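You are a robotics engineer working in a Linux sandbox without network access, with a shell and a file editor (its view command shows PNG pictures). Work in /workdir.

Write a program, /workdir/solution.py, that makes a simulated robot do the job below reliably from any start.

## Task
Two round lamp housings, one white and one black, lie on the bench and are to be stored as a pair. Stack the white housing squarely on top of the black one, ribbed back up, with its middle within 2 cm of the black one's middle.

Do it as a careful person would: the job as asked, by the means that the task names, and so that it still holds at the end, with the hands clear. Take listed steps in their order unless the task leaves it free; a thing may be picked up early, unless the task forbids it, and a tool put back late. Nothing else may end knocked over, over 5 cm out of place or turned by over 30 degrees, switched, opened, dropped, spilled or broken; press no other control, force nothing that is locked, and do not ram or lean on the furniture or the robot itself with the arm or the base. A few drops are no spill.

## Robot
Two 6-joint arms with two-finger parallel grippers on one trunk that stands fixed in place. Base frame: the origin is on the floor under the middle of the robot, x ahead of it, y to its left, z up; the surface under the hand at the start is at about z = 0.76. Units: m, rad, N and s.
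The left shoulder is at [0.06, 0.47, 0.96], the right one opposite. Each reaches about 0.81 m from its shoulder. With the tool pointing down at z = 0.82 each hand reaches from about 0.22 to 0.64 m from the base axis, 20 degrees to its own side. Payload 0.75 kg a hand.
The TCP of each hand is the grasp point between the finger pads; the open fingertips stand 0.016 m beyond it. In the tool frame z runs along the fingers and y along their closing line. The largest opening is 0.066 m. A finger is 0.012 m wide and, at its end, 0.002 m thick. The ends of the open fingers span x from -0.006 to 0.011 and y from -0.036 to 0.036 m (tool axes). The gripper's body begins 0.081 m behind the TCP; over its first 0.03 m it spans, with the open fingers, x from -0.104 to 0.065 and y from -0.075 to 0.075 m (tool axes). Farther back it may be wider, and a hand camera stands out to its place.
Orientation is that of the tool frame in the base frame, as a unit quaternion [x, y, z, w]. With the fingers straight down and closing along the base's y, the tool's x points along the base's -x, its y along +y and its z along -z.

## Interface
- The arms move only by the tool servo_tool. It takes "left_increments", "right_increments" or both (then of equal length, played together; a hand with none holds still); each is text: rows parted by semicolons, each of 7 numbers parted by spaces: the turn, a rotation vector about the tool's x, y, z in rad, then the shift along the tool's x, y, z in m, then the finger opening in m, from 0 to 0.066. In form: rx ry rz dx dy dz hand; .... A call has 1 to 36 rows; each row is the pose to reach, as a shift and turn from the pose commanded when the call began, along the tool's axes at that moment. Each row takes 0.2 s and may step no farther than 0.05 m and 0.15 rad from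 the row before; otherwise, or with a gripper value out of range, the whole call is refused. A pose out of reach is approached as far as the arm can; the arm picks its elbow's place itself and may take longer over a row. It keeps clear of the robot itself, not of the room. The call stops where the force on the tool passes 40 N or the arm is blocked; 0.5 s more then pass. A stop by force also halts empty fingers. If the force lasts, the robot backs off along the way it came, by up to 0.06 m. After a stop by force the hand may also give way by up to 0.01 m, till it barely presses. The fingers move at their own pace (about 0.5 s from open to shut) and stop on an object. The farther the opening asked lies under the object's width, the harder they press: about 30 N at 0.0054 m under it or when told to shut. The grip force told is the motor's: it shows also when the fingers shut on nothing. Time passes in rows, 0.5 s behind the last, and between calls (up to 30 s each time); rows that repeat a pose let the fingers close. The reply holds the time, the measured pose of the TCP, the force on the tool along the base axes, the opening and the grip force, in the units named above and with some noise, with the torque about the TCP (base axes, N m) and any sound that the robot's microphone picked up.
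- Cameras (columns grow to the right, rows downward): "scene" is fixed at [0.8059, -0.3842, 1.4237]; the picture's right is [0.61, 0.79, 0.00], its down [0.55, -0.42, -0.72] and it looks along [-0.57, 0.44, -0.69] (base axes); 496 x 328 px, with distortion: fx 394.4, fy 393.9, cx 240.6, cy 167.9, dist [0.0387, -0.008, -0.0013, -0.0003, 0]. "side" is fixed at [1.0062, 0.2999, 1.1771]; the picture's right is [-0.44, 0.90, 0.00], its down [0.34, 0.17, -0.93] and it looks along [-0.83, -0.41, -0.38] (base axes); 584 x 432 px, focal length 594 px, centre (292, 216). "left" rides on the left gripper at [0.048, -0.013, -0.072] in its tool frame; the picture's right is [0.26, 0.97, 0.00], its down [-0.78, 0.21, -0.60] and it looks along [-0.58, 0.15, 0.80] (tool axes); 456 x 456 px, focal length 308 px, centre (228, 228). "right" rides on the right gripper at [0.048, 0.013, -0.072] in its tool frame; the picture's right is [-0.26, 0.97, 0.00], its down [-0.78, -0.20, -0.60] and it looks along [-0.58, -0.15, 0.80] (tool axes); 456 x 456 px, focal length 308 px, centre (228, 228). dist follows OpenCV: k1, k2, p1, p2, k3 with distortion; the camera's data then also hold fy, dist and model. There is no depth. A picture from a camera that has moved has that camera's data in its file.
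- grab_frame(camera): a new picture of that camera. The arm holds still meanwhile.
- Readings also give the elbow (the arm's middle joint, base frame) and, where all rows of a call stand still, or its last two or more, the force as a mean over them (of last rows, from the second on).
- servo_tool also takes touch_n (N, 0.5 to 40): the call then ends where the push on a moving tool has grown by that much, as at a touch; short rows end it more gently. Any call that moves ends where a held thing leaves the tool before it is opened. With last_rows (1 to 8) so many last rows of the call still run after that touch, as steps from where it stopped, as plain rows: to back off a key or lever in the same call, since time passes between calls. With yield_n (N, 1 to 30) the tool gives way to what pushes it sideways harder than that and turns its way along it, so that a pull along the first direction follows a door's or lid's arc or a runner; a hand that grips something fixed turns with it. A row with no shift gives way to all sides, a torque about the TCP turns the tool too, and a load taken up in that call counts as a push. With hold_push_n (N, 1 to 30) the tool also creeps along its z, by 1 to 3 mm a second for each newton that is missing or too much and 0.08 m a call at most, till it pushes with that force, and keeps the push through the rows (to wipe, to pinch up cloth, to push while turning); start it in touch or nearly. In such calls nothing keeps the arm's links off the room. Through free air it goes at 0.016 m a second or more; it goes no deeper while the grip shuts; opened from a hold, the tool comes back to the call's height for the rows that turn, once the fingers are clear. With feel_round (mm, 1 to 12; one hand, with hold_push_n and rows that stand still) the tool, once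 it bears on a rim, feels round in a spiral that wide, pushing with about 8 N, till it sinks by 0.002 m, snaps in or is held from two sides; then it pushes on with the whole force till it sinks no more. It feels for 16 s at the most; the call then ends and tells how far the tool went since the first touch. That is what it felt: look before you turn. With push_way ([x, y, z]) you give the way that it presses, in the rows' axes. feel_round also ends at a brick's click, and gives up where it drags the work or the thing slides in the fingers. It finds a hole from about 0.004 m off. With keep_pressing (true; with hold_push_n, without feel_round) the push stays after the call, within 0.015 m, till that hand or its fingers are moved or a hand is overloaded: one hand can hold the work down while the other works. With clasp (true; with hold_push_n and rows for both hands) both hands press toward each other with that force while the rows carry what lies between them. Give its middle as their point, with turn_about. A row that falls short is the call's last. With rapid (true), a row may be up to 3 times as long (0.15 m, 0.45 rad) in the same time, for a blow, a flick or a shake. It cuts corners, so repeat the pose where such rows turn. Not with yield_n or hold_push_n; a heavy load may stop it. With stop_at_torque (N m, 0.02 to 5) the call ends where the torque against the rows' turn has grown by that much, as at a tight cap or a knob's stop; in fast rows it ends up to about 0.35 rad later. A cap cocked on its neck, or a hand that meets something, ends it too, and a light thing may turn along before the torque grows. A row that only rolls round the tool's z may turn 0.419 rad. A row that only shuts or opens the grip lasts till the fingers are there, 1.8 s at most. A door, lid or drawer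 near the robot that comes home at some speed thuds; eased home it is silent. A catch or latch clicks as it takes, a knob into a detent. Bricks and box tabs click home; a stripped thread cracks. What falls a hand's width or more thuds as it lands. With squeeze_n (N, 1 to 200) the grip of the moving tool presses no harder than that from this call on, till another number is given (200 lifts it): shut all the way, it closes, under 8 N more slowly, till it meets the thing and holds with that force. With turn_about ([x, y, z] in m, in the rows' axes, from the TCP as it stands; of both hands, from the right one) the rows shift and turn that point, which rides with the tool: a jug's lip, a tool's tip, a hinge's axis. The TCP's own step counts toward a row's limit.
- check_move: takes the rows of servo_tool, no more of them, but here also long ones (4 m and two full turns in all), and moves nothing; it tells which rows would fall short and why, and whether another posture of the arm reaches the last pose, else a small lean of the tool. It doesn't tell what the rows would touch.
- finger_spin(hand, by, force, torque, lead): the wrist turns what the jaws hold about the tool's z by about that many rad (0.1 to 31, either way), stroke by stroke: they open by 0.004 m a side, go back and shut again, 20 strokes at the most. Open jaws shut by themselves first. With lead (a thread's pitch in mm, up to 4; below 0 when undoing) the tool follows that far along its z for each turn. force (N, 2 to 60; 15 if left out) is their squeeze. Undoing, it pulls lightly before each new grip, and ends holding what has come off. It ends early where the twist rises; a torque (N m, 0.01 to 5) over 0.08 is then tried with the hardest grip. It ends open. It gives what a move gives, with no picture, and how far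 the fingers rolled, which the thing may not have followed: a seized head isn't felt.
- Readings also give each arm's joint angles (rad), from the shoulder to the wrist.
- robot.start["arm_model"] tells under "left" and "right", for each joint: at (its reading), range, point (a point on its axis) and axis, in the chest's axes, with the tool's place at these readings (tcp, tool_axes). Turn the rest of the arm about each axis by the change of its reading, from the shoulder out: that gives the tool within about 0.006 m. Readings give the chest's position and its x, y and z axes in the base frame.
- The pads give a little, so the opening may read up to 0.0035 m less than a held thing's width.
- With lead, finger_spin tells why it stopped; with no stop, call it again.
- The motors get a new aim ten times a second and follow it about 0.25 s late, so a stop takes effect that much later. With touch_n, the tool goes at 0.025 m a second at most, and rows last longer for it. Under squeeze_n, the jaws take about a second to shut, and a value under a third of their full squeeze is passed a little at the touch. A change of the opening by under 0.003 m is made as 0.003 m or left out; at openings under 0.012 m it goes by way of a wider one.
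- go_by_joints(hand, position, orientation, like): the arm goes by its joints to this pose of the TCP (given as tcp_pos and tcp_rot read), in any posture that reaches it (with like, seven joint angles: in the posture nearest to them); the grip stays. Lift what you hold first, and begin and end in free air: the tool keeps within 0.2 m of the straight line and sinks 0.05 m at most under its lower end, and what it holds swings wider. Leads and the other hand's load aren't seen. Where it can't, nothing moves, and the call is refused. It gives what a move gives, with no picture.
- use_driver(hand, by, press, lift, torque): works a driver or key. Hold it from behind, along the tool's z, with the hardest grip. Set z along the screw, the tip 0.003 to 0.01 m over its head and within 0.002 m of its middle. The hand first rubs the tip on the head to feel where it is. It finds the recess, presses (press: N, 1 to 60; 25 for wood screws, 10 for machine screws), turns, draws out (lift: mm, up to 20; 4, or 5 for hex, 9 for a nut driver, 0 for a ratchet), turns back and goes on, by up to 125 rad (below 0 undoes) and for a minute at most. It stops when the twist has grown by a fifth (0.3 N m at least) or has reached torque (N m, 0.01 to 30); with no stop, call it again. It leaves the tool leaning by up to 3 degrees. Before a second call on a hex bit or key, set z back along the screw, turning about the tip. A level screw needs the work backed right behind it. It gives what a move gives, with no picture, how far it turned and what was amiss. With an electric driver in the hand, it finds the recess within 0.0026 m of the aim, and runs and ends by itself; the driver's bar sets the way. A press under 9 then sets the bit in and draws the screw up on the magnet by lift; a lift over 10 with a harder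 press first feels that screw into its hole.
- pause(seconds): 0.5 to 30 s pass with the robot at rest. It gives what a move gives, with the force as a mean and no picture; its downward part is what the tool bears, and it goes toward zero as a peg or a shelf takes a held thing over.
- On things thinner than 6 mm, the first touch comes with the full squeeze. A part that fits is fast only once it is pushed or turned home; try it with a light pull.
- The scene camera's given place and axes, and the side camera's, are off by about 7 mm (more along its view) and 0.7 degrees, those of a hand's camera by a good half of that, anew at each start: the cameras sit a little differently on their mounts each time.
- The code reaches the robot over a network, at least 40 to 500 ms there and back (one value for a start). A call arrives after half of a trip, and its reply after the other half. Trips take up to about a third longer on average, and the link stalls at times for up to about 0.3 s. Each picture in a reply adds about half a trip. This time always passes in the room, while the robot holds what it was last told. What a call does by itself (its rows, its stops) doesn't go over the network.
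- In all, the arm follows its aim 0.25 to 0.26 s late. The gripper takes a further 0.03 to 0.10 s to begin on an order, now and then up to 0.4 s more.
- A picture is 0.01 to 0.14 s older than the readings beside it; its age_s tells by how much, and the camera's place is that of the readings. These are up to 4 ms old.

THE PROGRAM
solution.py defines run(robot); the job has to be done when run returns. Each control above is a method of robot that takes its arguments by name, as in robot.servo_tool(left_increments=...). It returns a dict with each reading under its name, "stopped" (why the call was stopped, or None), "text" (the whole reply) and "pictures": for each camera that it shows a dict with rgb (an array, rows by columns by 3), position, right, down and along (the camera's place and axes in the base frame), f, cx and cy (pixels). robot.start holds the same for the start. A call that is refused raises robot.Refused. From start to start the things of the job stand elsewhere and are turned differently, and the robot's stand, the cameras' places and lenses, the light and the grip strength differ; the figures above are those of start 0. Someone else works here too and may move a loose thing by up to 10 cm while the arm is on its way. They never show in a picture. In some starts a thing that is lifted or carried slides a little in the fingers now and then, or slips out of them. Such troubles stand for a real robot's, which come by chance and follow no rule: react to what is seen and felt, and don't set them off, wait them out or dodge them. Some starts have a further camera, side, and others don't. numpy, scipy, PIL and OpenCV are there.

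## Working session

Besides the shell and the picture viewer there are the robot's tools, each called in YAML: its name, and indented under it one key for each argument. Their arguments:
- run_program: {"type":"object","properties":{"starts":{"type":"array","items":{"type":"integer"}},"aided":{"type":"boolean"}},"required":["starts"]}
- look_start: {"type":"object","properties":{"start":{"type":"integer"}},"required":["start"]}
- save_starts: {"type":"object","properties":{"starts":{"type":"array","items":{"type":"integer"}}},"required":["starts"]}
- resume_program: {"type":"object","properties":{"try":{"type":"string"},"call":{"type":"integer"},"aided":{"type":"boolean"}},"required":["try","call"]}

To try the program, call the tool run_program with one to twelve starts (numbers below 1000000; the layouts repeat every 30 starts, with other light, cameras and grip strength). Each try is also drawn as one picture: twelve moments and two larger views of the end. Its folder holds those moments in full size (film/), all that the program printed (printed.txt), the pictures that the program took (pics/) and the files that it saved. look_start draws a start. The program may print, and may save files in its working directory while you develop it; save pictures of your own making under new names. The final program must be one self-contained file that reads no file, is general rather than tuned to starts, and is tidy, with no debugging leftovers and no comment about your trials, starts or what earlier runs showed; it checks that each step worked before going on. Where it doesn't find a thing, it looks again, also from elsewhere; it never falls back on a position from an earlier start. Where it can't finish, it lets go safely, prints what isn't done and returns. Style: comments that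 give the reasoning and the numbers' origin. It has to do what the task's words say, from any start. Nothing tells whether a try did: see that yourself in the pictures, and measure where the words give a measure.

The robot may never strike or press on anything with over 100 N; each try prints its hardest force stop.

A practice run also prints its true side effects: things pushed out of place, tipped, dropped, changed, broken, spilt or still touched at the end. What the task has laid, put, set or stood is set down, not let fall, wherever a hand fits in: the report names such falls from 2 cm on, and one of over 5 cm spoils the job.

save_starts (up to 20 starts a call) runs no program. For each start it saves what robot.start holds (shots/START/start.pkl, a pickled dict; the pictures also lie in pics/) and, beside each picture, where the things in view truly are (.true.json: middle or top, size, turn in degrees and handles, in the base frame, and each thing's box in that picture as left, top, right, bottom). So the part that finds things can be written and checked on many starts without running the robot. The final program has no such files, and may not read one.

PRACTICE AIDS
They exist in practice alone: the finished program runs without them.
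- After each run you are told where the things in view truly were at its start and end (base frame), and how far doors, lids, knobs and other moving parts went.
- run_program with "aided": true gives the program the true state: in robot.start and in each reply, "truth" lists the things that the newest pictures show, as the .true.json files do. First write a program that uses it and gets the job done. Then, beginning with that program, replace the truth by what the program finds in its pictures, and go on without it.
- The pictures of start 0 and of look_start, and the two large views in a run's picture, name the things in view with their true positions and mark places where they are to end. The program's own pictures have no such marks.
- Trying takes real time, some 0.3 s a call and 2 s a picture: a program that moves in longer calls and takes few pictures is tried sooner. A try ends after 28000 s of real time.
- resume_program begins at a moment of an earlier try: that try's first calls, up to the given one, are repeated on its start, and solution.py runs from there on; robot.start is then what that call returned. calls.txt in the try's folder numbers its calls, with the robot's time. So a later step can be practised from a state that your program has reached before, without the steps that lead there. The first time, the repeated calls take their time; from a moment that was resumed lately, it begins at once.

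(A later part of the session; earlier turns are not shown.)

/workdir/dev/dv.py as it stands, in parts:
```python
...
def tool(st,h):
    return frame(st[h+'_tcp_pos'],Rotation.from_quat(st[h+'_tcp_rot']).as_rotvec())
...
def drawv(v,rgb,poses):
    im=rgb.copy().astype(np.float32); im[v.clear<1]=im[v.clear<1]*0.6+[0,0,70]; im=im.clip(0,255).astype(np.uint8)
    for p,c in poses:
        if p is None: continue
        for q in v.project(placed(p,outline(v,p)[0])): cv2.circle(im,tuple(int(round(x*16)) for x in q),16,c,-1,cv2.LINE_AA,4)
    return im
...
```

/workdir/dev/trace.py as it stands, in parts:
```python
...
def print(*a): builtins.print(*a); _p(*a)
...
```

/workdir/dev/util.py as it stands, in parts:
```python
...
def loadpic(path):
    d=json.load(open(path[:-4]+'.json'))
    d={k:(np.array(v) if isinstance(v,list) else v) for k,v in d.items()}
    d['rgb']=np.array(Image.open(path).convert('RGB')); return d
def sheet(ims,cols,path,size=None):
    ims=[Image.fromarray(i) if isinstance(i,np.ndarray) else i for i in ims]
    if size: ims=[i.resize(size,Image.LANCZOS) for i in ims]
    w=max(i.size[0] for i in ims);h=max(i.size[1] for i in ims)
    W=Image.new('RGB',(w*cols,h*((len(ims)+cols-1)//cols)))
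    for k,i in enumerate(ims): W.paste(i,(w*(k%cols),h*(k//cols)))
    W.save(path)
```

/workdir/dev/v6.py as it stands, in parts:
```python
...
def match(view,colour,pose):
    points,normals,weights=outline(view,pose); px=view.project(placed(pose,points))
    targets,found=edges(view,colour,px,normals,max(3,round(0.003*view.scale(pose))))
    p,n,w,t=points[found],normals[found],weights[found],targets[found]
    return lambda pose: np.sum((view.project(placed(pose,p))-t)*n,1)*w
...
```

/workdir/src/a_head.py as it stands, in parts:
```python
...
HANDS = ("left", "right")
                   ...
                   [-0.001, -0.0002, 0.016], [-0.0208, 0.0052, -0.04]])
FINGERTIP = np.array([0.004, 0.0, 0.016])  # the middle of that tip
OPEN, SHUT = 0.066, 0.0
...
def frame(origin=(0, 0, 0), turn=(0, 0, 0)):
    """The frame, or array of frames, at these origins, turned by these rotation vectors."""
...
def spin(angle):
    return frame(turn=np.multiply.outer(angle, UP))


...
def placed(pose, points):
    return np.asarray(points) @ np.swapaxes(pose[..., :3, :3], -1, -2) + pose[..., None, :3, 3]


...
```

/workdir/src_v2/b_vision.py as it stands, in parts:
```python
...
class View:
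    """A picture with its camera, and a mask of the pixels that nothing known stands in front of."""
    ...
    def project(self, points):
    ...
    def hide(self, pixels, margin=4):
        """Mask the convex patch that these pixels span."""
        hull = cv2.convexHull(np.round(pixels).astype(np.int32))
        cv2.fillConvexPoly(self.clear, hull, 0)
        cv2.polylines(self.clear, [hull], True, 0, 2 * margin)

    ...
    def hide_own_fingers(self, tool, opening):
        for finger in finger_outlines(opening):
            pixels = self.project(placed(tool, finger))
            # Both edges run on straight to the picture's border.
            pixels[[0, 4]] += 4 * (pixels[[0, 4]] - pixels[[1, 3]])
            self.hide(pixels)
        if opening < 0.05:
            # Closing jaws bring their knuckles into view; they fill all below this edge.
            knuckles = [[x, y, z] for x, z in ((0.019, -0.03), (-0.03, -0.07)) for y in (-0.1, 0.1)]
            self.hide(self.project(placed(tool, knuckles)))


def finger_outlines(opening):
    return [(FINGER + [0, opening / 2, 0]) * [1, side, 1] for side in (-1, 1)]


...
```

```bash
cd /workdir && cat src/d_job.py
```

```text
# ----------------------------------------------------------------------------------- the job

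# Where the fingertips go, as (radius, height) in the housing's frame. At GRIP they lie on the lower
# half of the clip's blade, 4 mm outside the hinge's bosses and 11 mm over the flange. From the two
# places before it the hand's camera has the whole housing between the open fingers.
HOVER, NEAR, GRIP = (0.10, 0.10), (0.088, 0.055), (0.080, 0.014)
CLIP_WIDTH = (0.009, 0.017)  # 14 mm, less up to 3.5 mm that the pads give; the bosses are 32 mm
# The fingers lean outward from the housing. Under 15 degrees their broad roots touch its back;
# past 45 the camera nears the bench.
TILTS = np.radians([15, 20, 25, 30, 35, 40, 45])

CARRY_Z = STACK_Z + 0.011  # clears the black one though the housing sags and the arm is some mm low
CLEAR_Z = 0.13  # empty fingertips this high pass 5 cm over the finished stack
MEETING_DISTANCE = 0.225  # leaves 53 mm between the flanges for the fingers
ALLOWED = 0.02  # the offset between the middles that the task gives
# The white housing is hollow, and its rim (radius 70 mm) just spans the black one's back (67 mm).
# It bears on the two hinges alone, and slides off one of them if it comes down 1 mm aside or is
# pressed on aslant. So it is centred and levelled in the air, and let go from a gap of 2 mm.
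GAP = 0.002
CENTRED, LEVEL = 0.0005, np.radians(0.7)  # what the two hands' cameras can tell
FLAT = np.radians(2.5)  # three times that; off a hinge it leans by 4 degrees or more
ROUNDS = 12

HEADINGS = np.radians(np.arange(0, 360, 10))
BENCH = grid((0.5, 0.0), (0.32, 0.65), 0.01)  # all that lies within the arms' reach
# The white housing on top of the black one but off its hinges, in the black one's frame.
ASKEW = np.vstack([frame(np.insert(grid(0, 0.032, 0.008), 2, STACK_Z - 0.004, axis=1), lean)
                   for angle in (0.17, 0.35) for lean in circle(angle, 0, 8)])
# How it can slide in the fingers, in its own frame: down from them, and swinging about the clip.
SLIDES = np.array([frame((GRIP[0] - inward, 0, 0.022 - down), (0, -swing, 0)) @ frame((-GRIP[0], 0, -0.022))
                   for inward in (-0.008, 0, 0.008) for down in np.arange(0, 0.025, 0.005)
                   for swing in np.arange(-0.1, 0.45, 0.05)])
# (x, y, heading) for the left hand to look from, 27 cm up; the right hand's are their mirror image.
# The first two also take the arms out of the fixed cameras' view.
LOOKOUTS = [(0.30, 0.42, -0.7), (0.30, 0.42, 0.1), (0.34, 0.15, 0.0), (0.45, 0.20, -0.5)]


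def other_than(hand):
    return HANDS[1 - HANDS.index(hand)]


def hand_at(station, tilt):
    """The tool's frame in the housing's: fingers astride the clip, pointing down and inward."""
    radius, height = station
    return frame((radius, 0, height), (0, tilt, 0)) @ frame(turn=(np.pi, 0, 0)) @ frame(-FINGERTIP)


# Where the empty hand may watch the black housing from, clear of the white one. Near it, straight
# across from the other hand and at about 30 degrees is best; the rest is for a shorter reach.
WATCH_COSTS, WATCH_FRAMES = map(np.array, zip(*[
    (cost + 0.3 * abs(turn) + 0.5 * abs(tilt - 0.5), spin(turn) @ hand_at(station, tilt))
    for cost, station in ((0, (0.13, 0.10)), (0.3, (0.20, 0.12)), (0.6, (0.28, 0.15)))
    for turn in (-0.5, 0, 0.5) for tilt in TILTS[1::2]]))


def around(pose, reach):
    """That pose shifted over the bench, up to `reach` each way."""
    return frame(np.insert(grid(0, reach, 0.006), 2, 0, axis=1)) @ pose


def rim_apart(pose, other):
    """How far the rim of a housing at one pose is from the rim of one at the other, at the most."""
    return length(placed(pose - other, circle(*FLANGE_LOW, 8))).max()


class Hold:
    """The white housing in one hand."""

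    def __init__(self, arms, hand, pose, seen):
        self.arms, self.hand = arms, hand
        self.seen = self.in_tool(seen)  # as the hand's own camera has it, with that camera's errors
        self.grip = self.in_tool(pose)  # as it is best known

    def in_tool(self, pose):
        return np.linalg.inv(self.arms.tool(self.hand)) @ pose

    def pose(self):
        return self.arms.tool(self.hand) @ self.grip

    def holding(self):
        return self.arms.opening(self.hand) > CLIP_WIDTH[0]

    def follow(self, view):
        """Find the housing in the hand's picture, and make up for it if it has slid."""
        expected = self.arms.tool(self.hand) @ self.seen
        match = fit(view, "white", expected) or find(view, "white", expected @ SLIDES)
        if match is None:
            raise Trouble("the white housing is not to be seen in the hand")
        if rim_apart(match.pose, expected) > 0.002:
            seen = self.in_tool(match.pose)
            self.seen, self.grip = seen, seen @ np.linalg.inv(self.seen) @ self.grip
        return match

    def toward(self, goal, step=0.008):
        """One move toward the goal; gives by how much the housing's rim then misses it."""
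        self.arms.move({self.hand: goal @ np.linalg.inv(self.grip)}, step)
        if not self.holding():
            raise Trouble("the clip has slipped out of the fingers")
        return rim_apart(goal, self.pose())

    def reach(self, goal, within, tries=5):
        return any(self.toward(goal) < within for _ in range(tries))


class Job:
    def __init__(self, robot):
        self.arms = Arms(robot)
        self.eyes = Eyes(robot, self.arms)
        self.white = None  # its frame
        self.black = None  # its xy
        self.trim = dict.fromkeys(HANDS, 0.0)  # added to GRIP's radius after a missed pinch

    def result(self):
        """As last seen: the offset between the middles (infinite unless stacked), and the lean."""
        stacked = abs(self.white[2, 3] - BENCH_Z - STACK_Z) < 0.012
        offset = length(xy_of(self.white) - self.black) if stacked else np.inf
        return offset, lean_of(self.white)

    # ---- looking

    def survey(self):
        """Find both housings afresh, if need be from other places."""
        for lookout in [None, *LOOKOUTS]:
            if lookout:
                x, y, heading = lookout
                self.arms.move({hand: level((x, side * y), 0.27, np.pi + side * heading)
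                                @ hand_at((0, 0), 0) for hand, side in zip(HANDS, (1, -1))}, 0.03)
            if self.look_round():
                return
        raise Trouble("the two housings are not both to be seen")

    def look_round(self):
        """Take each housing from the camera that tells it best; False if one is in no picture."""
        white_poses = level(BENCH)
        if self.black is not None:
            white_poses = np.vstack([white_poses, resting(grid(self.black, 0.15, 0.008), self.black),
                                     level(self.black) @ ASKEW])
        whites, blacks, pairs = [], [], []
        for camera in [*HANDS, *self.eyes.fixed]:
            view = self.eyes.view(camera)

            def doubt(match):
                # A hand's camera is turned by some degrees; a fixed one is off by 1 to 2 cm.
                error = 0.06 * length(match.pose[:3, 3] - view.origin) if camera in HANDS else 0.018
                return error * (match.shown / match.confirmed()) ** 2

            white = find(view, "white", white_poses)
            if white is not None:
                turned = toward_clip(view, white.pose)
                if turned is not None:
                    whites.append((doubt(white), turned))
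                view.hide_housing(white.pose)
            black = find(view, "black", level(BENCH))
            if black is not None:
                blacks.append((doubt(black), xy_of(black.pose)))
                if white is not None:
                    pairs.append((white, black))
        if blacks:
            self.black = min(blacks, key=lambda entry: entry[0])[1]
        if not (whites and blacks):
            return False
        white = min(whites, key=lambda entry: entry[0])[1]
        if length(xy_of(white) - self.black) > 2 * FLANGE_TOP[0]:
            self.white = level(xy_of(white), 0, yaw_of(white))
        elif pairs:
            self.white = level(self.black) @ white_from_black(pairs) @ spin(yaw_of(white))
        else:
            return False
        return True

    def see_white(self, hand, expected, within):
        """The white housing as this hand's camera has it, x toward the clip that it is to take."""
        view = self.eyes.view(hand)
        match = find(view, "white", around(expected, 0.048))
        pose = None if match is None else toward_clip(view, match.pose)
        if (pose is None or length(xy_of(pose) - xy_of(expected)) > within
                or abs(wrap(yaw_of(pose) - yaw_of(expected))) > 0.3):
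            raise Trouble("the white housing is not where it was")
        return pose

    def sight(self, hold):
        """Find the black housing below the held one; True if two pictures show them both."""
        for cameras in (HANDS, self.eyes.fixed):
            views = {camera: self.eyes.view(camera) for camera in cameras}
            pairs = []
            for camera, view in views.items():
                white = (hold.follow(view) if camera == hold.hand
                         else find(view, "white", around(hold.pose(), 0.048)))
                if white is not None:
                    view.hide_housing(white.pose)
                    black = find(view, "black", around(level(xy_of(white.pose)), 0.15))
                    if black is not None:
                        pairs.append((white, black))
            if pairs:
                relative, held = white_from_black(pairs), hold.pose()
                self.black = xy_of(held) - xy_of(relative)
                if len(pairs) > 1:  # one picture alone tells height and lean worse than the readings
                    hold.grip = hold.in_tool(level(self.black) @ relative @ spin(yaw_of(held)))
                return len(pairs) > 1
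        raise Trouble("the black housing is not to be seen below the white one")

    # ---- planning

    def watch(self, hand, white):
        """The ease and the frame for the empty hand to watch from, facing the one that holds `white`."""
        outward = -white[:2, 0]
        # If the white one comes from the watcher's side, it keeps behind it.
        middle = self.black + outward * max((xy_of(white) - self.black) @ outward, 0)
        tools = level(middle, 0, yaw_of(white) + np.pi) @ WATCH_FRAMES
        eases = self.arms[hand].ease(tools) - WATCH_COSTS
        return eases.max(), tools[eases.argmax()]

    def ways(self, hand, starts, ends):
        """For each start (rows) and end (columns): the ease of carrying with that hand, and its tilt."""
        starts, shares = starts[:, None, None], np.linspace(0, 1, 6)
        turns = wrap(yaw_of(ends[:, None]) - yaw_of(starts))
        xy = xy_of(starts) + shares[:, None] * (xy_of(ends[:, None]) - xy_of(starts))
        paths = level(xy, CARRY_Z, yaw_of(starts) + shares * turns)
        paths[:, :, :1], paths[:, :, -1] = starts, ends
        eases = []
        for tilt in TILTS:
            tools = paths @ hand_at(GRIP, tilt)
            camera = placed(tools, [[0.048, 0, -0.072]])[..., 0, :]  # the gripper's lowest part
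            lowest = np.where(length(camera[..., :2] - self.black) < 0.13, 0.065, 0.04)
            ease = np.where(camera[..., 2] < BENCH_Z + lowest, -9, self.arms[hand].ease(tools)).min(-1)
            # A clip holds best at 25 to 30 degrees, and a short turn is better than a long one.
            eases.append(ease - 0.5 * abs(tilt - 0.45) - 0.1 * abs(turns[..., 0]))
        return np.max(eases, axis=0), TILTS[np.argmax(eases, axis=0)]

    def meeting_places(self):
        """Poses on the bench beside the black housing, where one hand leaves the white one to the other."""
        spots = self.black + circle(MEETING_DISTANCE, 0, 24)[:, :2]
        # There is bench as near to the robot as a housing lies; nearer may be its edge.
        inland = spots[:, 0] >= min(self.white[0, 3], self.black[0])
        return level(spots[inland, None], 0, HEADINGS).reshape(-1, 4, 4)

    def plan(self):
        """The easiest next carry: the hand, its tilt, and the white housing's frame before and after."""
        starts = np.array([self.white, self.white @ spin(np.pi)])
        stacks, meetings = level(self.black, CARRY_Z, HEADINGS), self.meeting_places()
        # How well the other hand can watch, for each hand and heading over the black one.
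        watching = {hand: 0.3 + np.array([self.watch(other_than(hand), end)[0] for end in stacks])
                    for hand in HANDS}
        options = []
        for hand in HANDS:
            other = other_than(hand)
            onward = np.minimum(self.ways(other, meetings @ spin(np.pi), stacks)[0], watching[other]).max(1)
            # Handing over takes a second pinch, so it has to be much easier than going straight.
            for ends, after, cost in ((stacks, watching[hand], 0), (meetings, onward, 0.35)):
                eases, tilts = self.ways(hand, starts, ends)
                eases = np.minimum(eases, after) + 0.1 * eases - cost
                row, column = np.unravel_index(eases.argmax(), eases.shape)
                options.append((eases[row, column], hand, tilts[row, column], starts[row], ends[column]))
        return max(options, key=lambda option: option[0])[1:]

    # ---- acting

    def advance(self):
        """Carry the white housing onto the black one, or to where the other hand can."""
        hand, tilt, start, end = self.plan()
        stacking = end[2, 3] > BENCH_Z + STACK_Z
        print(f"The {hand} hand carries the white housing {'onto' if stacking else 'beside'} the black one.")
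        watcher = other_than(hand)
        hold = self.pinch(hand, tilt, start, self.watch(watcher, level(xy_of(start), 0, yaw_of(end)))[1])
        start = hold.pose()
        try:
            self.lift(hold)
            self.carry(hold, xy_of(end), yaw_of(end))
            if stacking:
                self.arms.settle({watcher: self.watch(watcher, end)[1]}, 0.03, within=0.01, tries=2)
                self.seat(hold, yaw_of(end))
            else:
                self.set_down(hold)
        except Trouble as trouble:
            if not hold.holding():
                raise
            print(f"Putting it back, as {trouble}.")
            self.carry(hold, xy_of(start), yaw_of(start), look=False)
            hold.reach(resting(xy_of(start), self.black, yaw_of(start)), within=0.002, tries=8)

    def pinch(self, hand, tilt, start, aside):
        """Close in on the clip by the hand's own camera and shut the jaws; the other hand goes `aside`."""
        seen = start
        for station, within in ((HOVER, 0.04), (NEAR, 0.012)):
            goals = {hand: seen @ hand_at(station, tilt)}
            if station == HOVER:
                goals[other_than(hand)] = aside
            if self.arms.settle(goals, 0.03, within=0.008, tries=3) > 0.02:
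                raise Trouble("an arm does not reach the white housing")
            seen = self.see_white(hand, seen, within)
        goal = seen @ frame((self.trim[hand], 0, 0)) @ hand_at(GRIP, tilt)
        if self.arms.settle({hand: goal}, 0.01, within=0.0015, tries=8) > 0.005:
            raise Trouble("the fingers do not get down beside the clip")
        self.arms.set_jaws(hand, SHUT)
        if not CLIP_WIDTH[0] < self.arms.opening(hand) < CLIP_WIDTH[1]:
            # Too wide is on the bosses, so too far in; shut on nothing is too far out.
            too_far_in = self.arms.opening(hand) > CLIP_WIDTH[0]
            self.trim[hand] = np.clip(self.trim[hand] + (0.002 if too_far_in else -0.002), -0.004, 0.004)
            raise Trouble("the fingers have missed the clip")
        # The survey tells height and lean better than this one camera.
        pose = frame((*xy_of(seen) - xy_of(start), 0)) @ start @ spin(wrap(yaw_of(seen) - yaw_of(start)))
        return Hold(self.arms, hand, pose, seen)

    def lift(self, hold):
        """Straight up at first, so that its rim does not catch on a hinge, and only then level."""
        start = hold.pose()
        hold.reach(frame((0, 0, 0.012)) @ start, within=0.005)
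        if not hold.reach(level(xy_of(start), CARRY_Z, yaw_of(start)), within=0.004):
            raise Trouble("the arm does not lift the white housing")

    def carry(self, hold, xy, yaw, look=True):
        """In short legs, with a look before each whether the housing has slid in the fingers."""
        start, end = level(xy_of(hold.pose()), CARRY_Z, yaw_of(hold.pose())), level(xy, CARRY_Z, yaw)
        legs = int(np.ceil(rim_apart(start, end) / 0.04))
        for leg in range(legs):
            if look:
                hold.follow(self.eyes.view(hold.hand))
            here = between(start, end, leg / legs)
            if rim_apart(hold.pose(), here) > 0.005:
                hold.reach(here, within=0.004)
            if not hold.reach(between(start, end, (leg + 1) / legs), within=0.005) and look:
                raise Trouble("the arm does not follow")

    def set_down(self, hold):
        """Lower the housing onto the bench, if the black one has left room for it."""
        for camera in [other_than(hold.hand), *self.eyes.fixed]:
            black = find(self.eyes.view(camera), "black", around(level(self.black), 0.12))
            if black is not None:
                self.black = xy_of(black.pose)
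                break
        away = xy_of(hold.pose()) - self.black
        if length(away) < MEETING_DISTANCE - 0.02:
            self.carry(hold, self.black + MEETING_DISTANCE * away / length(away), yaw_of(hold.pose()))
        hold.follow(self.eyes.view(hold.hand))
        pose = hold.pose()
        for height, within in ((0.008, 0.005), (0, 0.002)):
            hold.reach(level(xy_of(pose), height, yaw_of(pose)), within)

    def seat(self, hold, yaw):
        """Look and correct by turns, till the white housing hovers just over the black one's middle."""
        def misses():
            pose = hold.pose()
            return length(xy_of(pose) - self.black), pose[2, 3] - BENCH_Z - STACK_Z - GAP, lean_of(pose)

        for attempt in range(20):
            self.sight(hold)
            self.arms.pause(0.5)  # for new readings, as the joints have crept meanwhile
            aside, above, lean = misses()
            if aside < CENTRED and abs(above) < 0.0012 and lean < LEVEL:
                break
            if aside > 0.004:
                self.carry(hold, self.black, yaw)
            goal = level(self.black, STACK_Z + GAP + (0.004 if aside > 0.004 or above > 0.006 else 0), yaw)
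            for _ in range(12):
                hold.toward(goal)
                if length(xy_of(hold.pose() - goal)) < CENTRED and rim_apart(hold.pose(), goal) < 0.0015:
                    break
        self.arms.set_jaws(hold.hand, OPEN)

    def withdraw(self, height=CLEAR_Z):
        """Open the jaws and draw the hands back along their fingers, up to that height."""
        for hand in HANDS:
            for _ in range(3):
                try:
                    if self.arms.opening(hand) < 0.06:
                        self.arms.set_jaws(hand, OPEN)
                    tool = self.arms.tool(hand)
                    rise = BENCH_Z + height - placed(tool, [FINGERTIP])[0, 2]
                    if rise > 0.035:
                        back = tool @ frame((0, 0, rise / min(tool[2, 2], -0.5)))
                        self.arms.settle({hand: back}, 0.015, within=0.02, tries=2)
                    break
                except Trouble as trouble:
                    print(f"While letting go, {trouble}.")


def run(robot):
    job = Job(robot)
    for remaining in range(ROUNDS, -1, -1):
        offset = lean = np.inf
        try:
            job.survey()
            offset, lean = job.result()
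            if (offset < ALLOWED / 2 and lean < FLAT) or remaining == 0:
                break
            job.advance()
        except Trouble as trouble:
            print(f"Looking again, as {trouble}.")
        job.withdraw()
    job.withdraw(CLEAR_Z + 0.06)
    if offset < ALLOWED:
        print(f"{'Done' if lean < FLAT else 'Not square'}: the white housing lies on the black one, "
              f"{offset * 1000:.0f} mm off its middle and {np.degrees(lean):.0f} degrees off level.")
    else:
        print("Not done: the white housing is not seen to lie on the black one within 2 cm of its middle.")
```

```bash
cd /workdir && ls dev runs && cat dev/mk.sh dev/trace.py dev/tr.py && cat dev/util.py dev/dv.py; ls runs/015_start1/pics | head -100
```

```text
dev:
base.py
ds.pkl
ds.py
dv.py
e1.py
e2.py
e3.py
e4.py
e5.py
exp1.py
exp2.py
exp3.py
f1.py
f2.py
f3.py
f4.py
f5.py
f6.py
f7.py
fits.pkl
hands.png
lay.py
lib2.py
mk.sh
p1.py
scenes.png
sides.png
t1.py
t2.py
t3.py
t4.py
t5.py
t6.py
t7.py
t8.py
t9.py
tmp.png
tr.py
trace.py
util.py
v1.py
v2.py
v3.py
v4.py
v5.py
v6.py
vis.py
zoom.png
zoom.py

runs:
003_start0
004_start0
005_start0
006_start0
007_start1
007_start17
007_start2
007_start28
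007_start4
007_start6
008_start1
008_start12
008_start17
009_start12
010_start1
010_start12
010_start17
011_start1
011_start12
012_start1
012_start12
013_start12
014_start12
015_start1
015_start17
015_start28
#!/bin/bash
cd /workdir; cat src/[a-d]_*.py > solution.py
[ "$1" = final ] || cat dev/trace.py >> solution.py
python3 -c "import ast;ast.parse(open('solution.py').read())"


# ======== development tracing (not part of the final file)
import pickle, builtins
np.set_printoptions(precision=4, suppress=True, linewidth=220)
_F=open('trace.txt','w')
def _p(*a): builtins.print(*a,file=_F,flush=True)
def print(*a): builtins.print(*a); _p(*a)
def _d(p):
    if p is None: return 'None'
    return '%s lean %s yaw %.0f'%(p[:3,3].round(4),np.degrees([-p[1,2],p[0,2]]).round(1),np.degrees(yaw_of(p)))
def _truth(st):
    H=[t for t in st.get('truth',[]) if 'yaw' in t]
    s=' '.join('%s y%s t%s'%(t['centre'],t['yaw'],t['tilt']) for t in H)
    if len(H)==2: s+=' d%s'%((np.array(H[0]['centre'])-H[1]['centre'])*1000).round().astype(int)
    return s
_N=[0]; _LOG=[]
_play=Arms.play
def play(self,changes):
    _N[0]+=1
    try: _play(self,changes)
    finally:
        st=self.state
        _p('  .%d t=%.1f'%(_N[0],st['time']),' | '.join('%s %s w%.4f g%.0f F%s'%(h[0],np.array(st[h+'_tcp_pos']),st[h+'_width'],st[h+'_grasp_force'],np.round(st[h+'_ft_force']).astype(int)) for h in changes),_truth(st),st['stopped'] or '', [l for l in st['text'].split('\n') if 'sound' in l.lower() or 'hear' in l.lower()] or '')
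        _LOG.append(({h:np.array(r[-1]) for h,r in changes.items()},{k:v for k,v in self.state.items() if k!='pictures'}))
        pickle.dump(({k:v for k,v in self.robot.start.items() if k!='pictures'},_LOG),open('log.pkl','wb'))
Arms.play=play
_view=Eyes.view
def view(self,c):
    _N[0]+=1
    m=self.mounts.get(c); v=_view(self,c); v.name='%s#%d'%(c,_N[0])
    if c in HANDS and m is not self.mounts[c]: _p('  mount',c,self.mounts[c])
    return v
Eyes.view=view
_fit=fit
def fit(v,col,g):
    r=_fit(v,col,g); _p('  fit',v.name,col,'None from '+_d(g) if r is None else _d(r.pose)+' %d/%d'%(r.confirmed(),r.shown)); return r
_wfb=white_from_black
def white_from_black(pairs):
    r=_wfb(pairs); _p('  rel',len(pairs),(r[:3,3]*1000).round(1),np.degrees([-r[1,2],r[0,2]]).round(1)); return r
_settle=Arms.settle
def settle(self,goals,*a,**k):
    m=_settle(self,goals,*a,**k)
    if m>0.004: _p('  miss',{h:((g-self.tool(h))[:3,3]*1000).round(1) for h,g in goals.items()})
    return m
Arms.settle=settle
def _wrap(cls,name,fmt):
    f=getattr(cls,name)
    def g(self,*a,**k):
        r=f(self,*a,**k); _p(' ',name,fmt(self,r,a)); return r
    setattr(cls,name,g)
_wrap(Job,'look_round',lambda s,r,a:(r,_d(s.white),s.black,_truth(s.arms.state)))
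_wrap(Job,'see_white',lambda s,r,a:_d(r))
_wrap(Job,'sight',lambda s,r,a:('t=%.1f'%s.arms.state['time'],_truth(s.arms.state)))
_wrap(Job,'plan',lambda s,r,a:(r[0],round(np.degrees(r[1])),_d(r[2]),_d(r[3])))
_wrap(Hold,'toward',lambda s,r,a:('off %s lean %s L%s'%(((s.pose()-a[0])[:3,3]*1000).round(1),np.degrees([-s.pose()[1,2],s.pose()[0,2]]).round(1),(s.arms[s.hand].leads*1000).round().astype(int))))
_follow=Hold.follow
def follow(self,view):
    if not hasattr(self,'s0'): self.s0=self.seen
    m=_follow(self,view); d=increment(self.s0,self.in_tool(m.pose)); _p('  inhand',(d[3:]*1000).round(1),np.degrees(d[:2]).round(1),'%d/%d'%(m.confirmed(),m.shown)); return m
Hold.follow=follow
_pause=Arms.pause
def pause(self,s): _N[0]+=1; _pause(self,s)
Arms.pause=pause
_seat=Job.seat
def seat(self,hold,yaw):
    _sj=self.arms.set_jaws
    def sj(h,o):
        p=hold.pose(); B=[t for t in self.arms.state.get('truth',[]) if 'yaw' in t]
        _p('  RELEASE t=%.1f'%self.arms.state['time'],((p-level(self.black))[:3,3]*1000).round(2),np.degrees([-p[1,2],p[0,2]]).round(1),'yaw %.0f'%np.degrees(yaw),_truth(self.arms.state)); _sj(h,o)
    self.arms.set_jaws=sj
    try: _seat(self,hold,yaw)
    finally: del self.arms.set_jaws
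Job.seat=seat
import sys,re
# compact view of a trace: tr.py run from to
L=open('/workdir/runs/%s/trace.txt'%sys.argv[1]).read().split('\n'); a,b=float(sys.argv[2]),float(sys.argv[3]); t=0; out=[]
for l in L:
    m=re.search(r't=([\d.]+)',l)
    if m: t=float(m.group(1))
    if not a<=t<=b or l.startswith('  fit') and len(sys.argv)<5 or l.startswith('  plan') and len(sys.argv)<5: continue
    if l.startswith('  .'):
        F=re.findall(r'w0\.(\d+) g\d+ F\[(.*?)\]',l); T=re.findall(r'(\[[-\d., ]+\]) y([-\d.]+) t(\d+)',l); d=re.search(r' d(\[.*?\])(.*)',l)
        l='%.0f %s'%(t,' '.join('%s:%s'%(w[1:3],','.join(f.split())) for w,f in F))
        if len(T)==2: l+=' d%s t%s B%s %s'%(','.join(d.group(1)[1:-1].split()),T[0][2],T[1][0].replace(' ','').replace('0.','').rsplit(',',1)[0][1:],d.group(2).strip()[:60])
        out.append(l)
    elif l.startswith('  toward'): out[-1]+=re.sub(r' +',' ',l).replace('toward ','')
    elif l.startswith('  sight'): pass
    else: out.append(re.sub(r' +',' ',l))
print('\n'.join(out))
import pickle, json, glob, numpy as np, cv2
from PIL import Image
from scipy.spatial.transform import Rotation as Rot
np.set_printoptions(precision=4, suppress=True, linewidth=200)
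def start(s): return pickle.load(open(f'/workdir/shots/{s}/start.pkl','rb'))
def truth(s):
    w=b=None
    for f in glob.glob(f'/workdir/shots/{s}/pics/*.true.json'):
        for t in json.load(open(f))['things']:
            if t['name']=='downlight housing':
                if t['centre'][1]>0.05: w=t
                else: b=t
    return w,b
def loadpic(path):
    d=json.load(open(path[:-4]+'.json'))
    d={k:(np.array(v) if isinstance(v,list) else v) for k,v in d.items()}
    d['rgb']=np.array(Image.open(path).convert('RGB')); return d
def sheet(ims,cols,path,size=None):
    ims=[Image.fromarray(i) if isinstance(i,np.ndarray) else i for i in ims]
    if size: ims=[i.resize(size,Image.LANCZOS) for i in ims]
    w=max(i.size[0] for i in ims);h=max(i.size[1] for i in ims)
    W=Image.new('RGB',(w*cols,h*((len(ims)+cols-1)//cols)))
    for k,i in enumerate(ims): W.paste(i,(w*(k%cols),h*(k//cols)))
    W.save(path)
from util import *
import sys,time
exec(open('/workdir/src/a_head.py').read()+open('/workdir/src/b_vision.py').read())
def tool(st,h):
    return frame(st[h+'_tcp_pos'],Rotation.from_quat(st[h+'_tcp_rot']).as_rotvec())
def camT(p):
    T=np.eye(4); T[:3,:3]=Rotation.from_matrix(np.array([p['right'],p['down'],p['along']]).T).as_matrix(); T[:3,3]=p['position']; return T
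def drawv(v,rgb,poses):
    im=rgb.copy().astype(np.float32); im[v.clear<1]=im[v.clear<1]*0.6+[0,0,70]; im=im.clip(0,255).astype(np.uint8)
    for p,c in poses:
        if p is None: continue
        for q in v.project(placed(p,outline(v,p)[0])): cv2.circle(im,tuple(int(round(x*16)) for x in q),16,c,-1,cv2.LINE_AA,4)
    return im
def lean_of(p): return np.degrees([-p[1,2],p[0,2]]).round(1)
000_left.json
000_left.png
000_right.json
000_right.png
000_scene.json
000_scene.png
000_side.json
000_side.png
001_left.json
001_left.png
002_right.json
002_right.png
003_scene.json
003_scene.png
004_side.json
004_side.png
008_left.json
008_left.png
010_left.json
010_left.png
025_left.json
025_left.png
030_left.json
030_left.png
032_left.json
032_left.png
036_left.json
036_left.png
043_left.json
043_left.png
046_left.json
046_left.png
049_left.json
049_left.png
054_left.json
054_left.png
056_left.json
056_left.png
060_left.json
060_left.png
061_right.json
061_right.png
063_left.json
063_left.png
075_left.json
075_left.png
076_right.json
076_right.png
082_left.json
082_left.png
083_right.json
083_right.png
088_left.json
088_left.png
089_right.json
089_right.png
090_scene.json
090_scene.png
091_side.json
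091_side.png
```

```bash
cd /workdir/dev && python3 -c "
from util import *
P='/workdir/runs/015_start1/pics/'
ims=[np.array(Image.open(P+n+'.png').convert('RGB')) for n in ['010_left','025_left','032_left','049_left','060_left','082_left']]
sheet(ims,3,'tmp.png')
"; grep -E "inhand|rel |RELEASE" ../runs/015_start1/trace.txt
```

```text
  inhand [-2.3 -2.2 -4.1] [-0.7 -0.3] 21/24
  inhand [-2.7 -2.1 -6.1] [-0.7 -1.7] 20/24
  inhand [-0.5 -1.7 12.8] [0.3 9.5] 20/26
  inhand [-1.7 -1.9 -0.9] [-1.2  0.8] 19/23
  inhand [-1.9 -2.2 -1.8] [-0.7  0.3] 22/26
  inhand [-1.5 -1.6 -1.7] [-0.2  0.4] 21/24
  inhand [-2.3 -2.9 -4.5] [-0.9 -1. ] 20/24
  inhand [-1.9 -2.7 -4. ] [-1.1 -0.7] 21/24
  inhand [-1.8 -2.3 -5. ] [-0.8 -1.3] 21/24
  inhand [-1.6 -2.3 -4.6] [-0.9 -1. ] 21/25
  rel 2 [ 2.6 -5.  57.8] [-1.1 -1.1]
  inhand [-1.5 -2.4 -3.5] [-0.9 -0.6] 20/24
  inhand [-1.6 -2.6 -2. ] [-1.4  0.1] 21/26
  rel 2 [ 0.9  0.6 46. ] [0.4 0.2]
  inhand [-1.7 -2.4 -4.4] [-0.8 -1.3] 22/25
  rel 2 [-0.2  0.2 42.5] [ 0.  -0.1]
  RELEASE t=103.9 [-0.26  0.06 42.9 ] [-0.  -0.2] yaw 140 [0.352, -0.109, 0.822] y141.0 t0 [0.352, -0.109, 0.78] y3.0 t0 d[ 0  0 42]
  rel 4 [-1.2  0.5 40.1] [-0.6 -0.6]
```

View /workdir/dev/tmp.png

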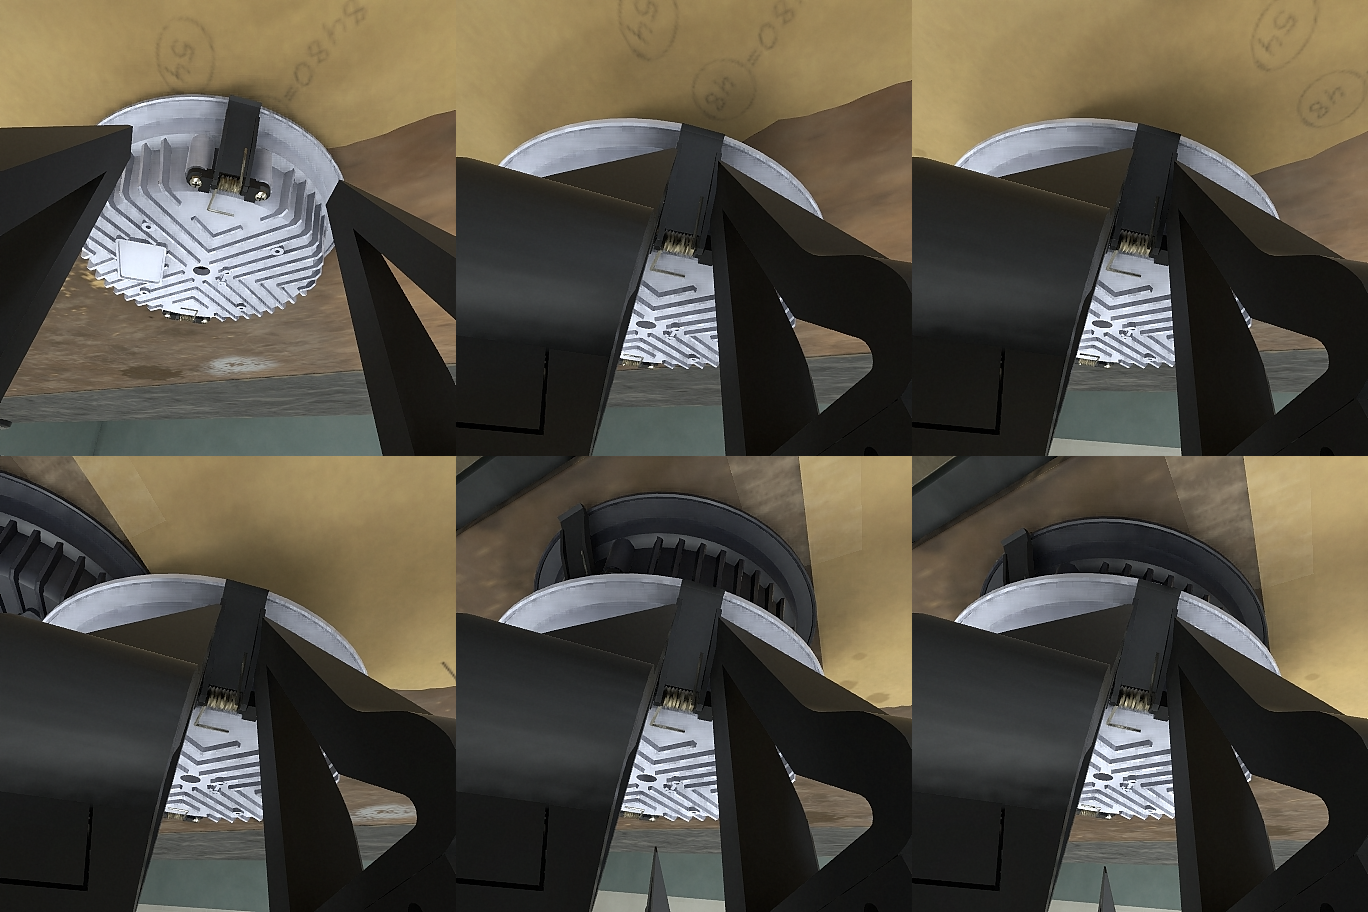

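```bash
cd /workdir/dev && cat > h1.py <<'EOF'
from dv import *
import re,os
def load(run):
    R='/workdir/runs/%s/'%run
    tr=open(R+'trace.txt').read()
    st,log=pickle.load(open(R+'log.pkl','rb'))
    mounts={}
    for m in re.finditer(r'mount (\w+) \(array\(\[(.*?)\]\)',tr): mounts[m.group(1)]=np.array([float(x) for x in m.group(2).split(',')])
    tfc={h:np.linalg.inv(View(loadpic(R+'pics/000_%s.png'%h)).frame())@tool(st,h) for h in HANDS}
    return R,tr,st,log,mounts,tfc
def held(run):
    """(name, picture, hand, tool, opening, pose in trace)"""
    R,tr,st,log,mounts,tfc=load(run)
    L=tr.split('\n'); w={}; last=None; out=[]
    for l in L:
        for m in re.finditer(r'([lr]) \[[^\]]*\] w([\d.]+)',l): w[m.group(1)]=float(m.group(2))
        m=re.match(r'  see_white \[(.*?)\] lean \[(.*?)\] yaw (-?\d+)',l)
        m=re.match(r'  fit (left|right)#(\d+) white (None from )?\[(.*?)\] lean \[(.*?)\] yaw (-?\d+)',l)
        if m and w.get(m.group(1)[0],1)<0.02:
            h=m.group(1); n=int(m.group(2)); p=R+'pics/%03d_%s.png'%(n,h)
            if not os.path.exists(p) or (out and out[-1][0]==p): continue
            pos=[float(x) for x in m.group(4).split()]; ln=np.radians([float(x) for x in m.group(5).split()])
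            pose=frame(pos,[*ln,0])@spin(np.radians(float(m.group(6))))
            pic=loadpic(p); t=View(pic).frame()@tfc[h]
            out.append((p,pic,h,t,w[h[0]],pose,mounts[h]))
    return out
def mkview(e):
    p,pic,h,t,w,pose,mount=e
    v=View(pic); v.origin+=t[:3,:3]@mount; v.hide_own_fingers(t,w); return v
if __name__=='__main__':
    ims=[]
    for run in ['015_start1','015_start17','015_start28']:
        E=held(run); print(run,len(E))
        for e in (E[1],E[-1]):
            v=mkview(e); ims.append(drawv(v,e[1]['rgb'],[(e[5],(255,0,0))]))
    sheet(ims,3,'tmp.png')
EOF
python3 - <<'EOF'
import re
p='/workdir/src/b_vision.py'
s=open(p).read()
old=s[s.index("        if opening < 0.05:\n"):s.index("def finger_outlines")]
new='''        if opening < 0.05:
            # Closing jaws bring their knuckles into view, which leave only a wedge between them.
            for side in (-1, 1):
                self.hide(self.project(placed(tool, (KNUCKLE + [0, opening / 2, 0]) * [1, side, 1])))


'''
s=s.replace(old,new); open(p,'w').write(s)
p='/workdir/src/a_head.py'
s=open(p).read()
s=s.replace("FINGERTIP = np","KNUCKLE = np.array([[x, y, z] for x, z in ((0.019, -0.03), (-0.03, -0.07)) for y in (0.007, 0.1)])\nFINGERTIP = np")
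open(p,'w').write(s)
EOF
python3 h1.py
```

```text
015_start1 2
015_start17 7
015_start28 2
```

View /workdir/dev/tmp.png

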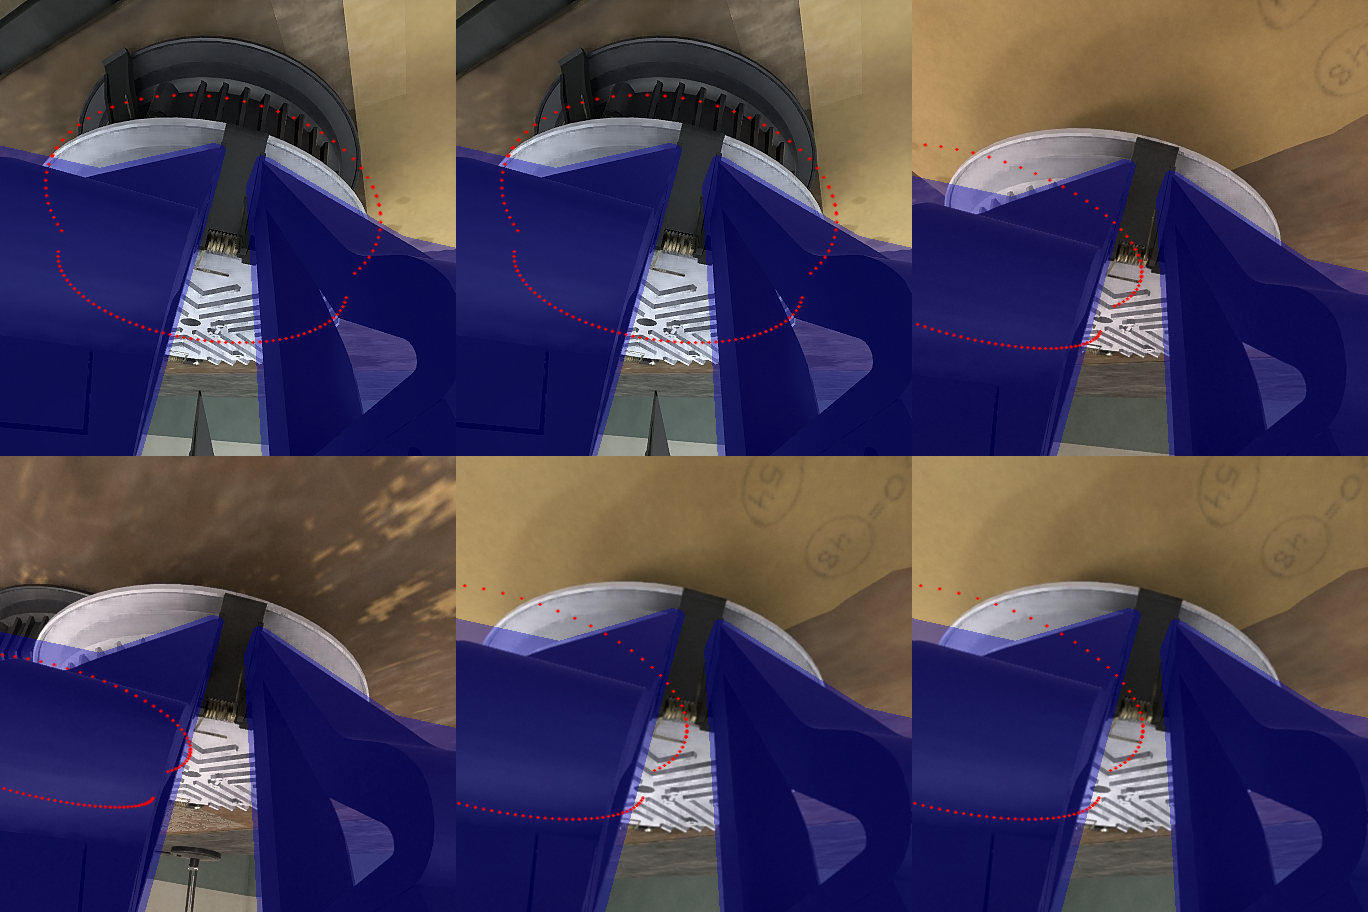

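```bash
cd /workdir && grep -E "fit " runs/015_start1/trace.txt | cut -c1-110 | sed -n 1,30p; ls runs/015_start1/pics/*left.png | xargs -n1 basename | tr '\n' ' '; head -30 runs/015_start1/calls.txt | cut -c1-100
```

```text
  fit left#1 white [0.5037 0.1516 0.7568] lean [-2.9  3.4] yaw -0 126/136
  fit left#1 black None from [0.81 0.06 0.76] lean [-0.  0.] yaw 0
  fit right#2 black [ 0.3671 -0.0957  0.7635] lean [ 0.7 -3.5] yaw -0 146/155
  fit scene#3 white [0.5153 0.1688 0.7685] lean [0.9 1.6] yaw 0 164/172
  fit scene#3 black [ 0.3513 -0.1138  0.7758] lean [0.2 1. ] yaw 0 166/173
  fit side#4 white [0.5122 0.1695 0.7661] lean [-0.  1.] yaw -0 116/121
  fit side#4 black [ 0.3477 -0.1111  0.7648] lean [ 0.6 -0. ] yaw -0 98/123
  fit left#7 white [0.5173 0.1682 0.7644] lean [-1.8  1.5] yaw 138 85/98
  fit left#9 white [0.5187 0.1709 0.7653] lean [-2.   1.4] yaw 139 54/74
  fit left#20 white [0.5205 0.1718 0.8098] lean [-1.   1.3] yaw 140 21/24
  fit left#24 white [0.4995 0.1404 0.8147] lean [-1.2  2.6] yaw 140 20/24
  fit left#26 white [0.4806 0.1119 0.8371] lean [-9.9 -6.8] yaw 140 20/26
  fit left#29 white [0.4618 0.079  0.8025] lean [4.9 7. ] yaw 140 19/23
  fit left#34 white [0.4439 0.047  0.8131] lean [-1.9  2.4] yaw 140 22/26
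  fit left#37 white [0.424  0.016  0.8155] lean [-2.3  1.8] yaw 140 21/24
  fit left#39 white [ 0.4094 -0.0173  0.8143] lean [-0.9  2.1] yaw 140 20/24
  fit left#43 white [ 0.3877 -0.0498  0.8155] lean [-2.2  1.1] yaw 140 21/24
  fit left#45 white [ 0.3703 -0.08    0.8173] lean [-1.7  1.4] yaw 140 21/24
  fit left#48 white [ 0.3515 -0.1135  0.8167] lean [-2.   1.3] yaw 140 21/25
  fit left#48 black [ 0.3469 -0.1106  0.7642] lean [-2.2  0.9] yaw -0 43/50
  fit right#49 white [ 0.3529 -0.1122  0.8054] lean [-0.4 -2.8] yaw 140 66/73
  fit right#49 black [ 0.3537 -0.1077  0.7471] lean [-0.3 -2.5] yaw 0 55/59
  fit left#51 white [ 0.3514 -0.1137  0.8183] lean [-2.3  1. ] yaw 140 20/24
  fit left#60 white [ 0.3497 -0.1082  0.8087] lean [-1.3  1.2] yaw 140 21/26
  fit left#60 black [ 0.3473 -0.1109  0.7634] lean [-2.2  1.4] yaw -0 37/45
  fit right#61 white [ 0.3521 -0.1071  0.7936] lean [ 0.7 -1.8] yaw 140 65/81
  fit right#61 black [ 0.3538 -0.108   0.7475] lean [-0.1 -2.4] yaw 0 52/55
  fit left#66 white [ 0.349  -0.1093  0.8028] lean [-1.2  2.5] yaw 140 22/25
  fit left#66 black [ 0.3476 -0.1108  0.7639] lean [-2.4  1. ] yaw -0 36/42
  fit right#67 white [ 0.3507 -0.107   0.7901] lean [ 0.7 -1.6] yaw 140 67/79
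000_left.png 001_left.png 008_left.png 010_left.png 025_left.png 030_left.png 032_left.png 036_left.png 043_left.png 046_left.png 049_left.png 054_left.png 056_left.png 060_left.png 063_left.png 075_left.png 082_left.png 088_left.png 1 0.2 s grab_frame
2 0.8 s grab_frame
3 1.4 s grab_frame
4 1.9 s grab_frame
5 8.4 s servo_tool
6 10.2 s servo_tool
7 10.4 s grab_frame
8 12.4 s servo_tool
9 12.6 s grab_frame
10 15.3 s servo_tool
11 17.0 s servo_tool
12 18.8 s servo_tool
13 20.5 s servo_tool
14 22.5 s servo_tool
15 24.4 s servo_tool
16 26.3 s servo_tool
17 28.3 s servo_tool
18 30.0 s servo_tool
19 32.7 s servo_tool
20 32.9 s grab_frame
21 34.8 s servo_tool
22 37.3 s servo_tool
23 39.0 s servo_tool
24 39.2 s grab_frame
25 41.9 s servo_tool
26 42.1 s grab_frame
27 45.2 s servo_tool
28 47.7 s servo_tool
29 48.0 s grab_frame
30 50.7 s servo_tool
```

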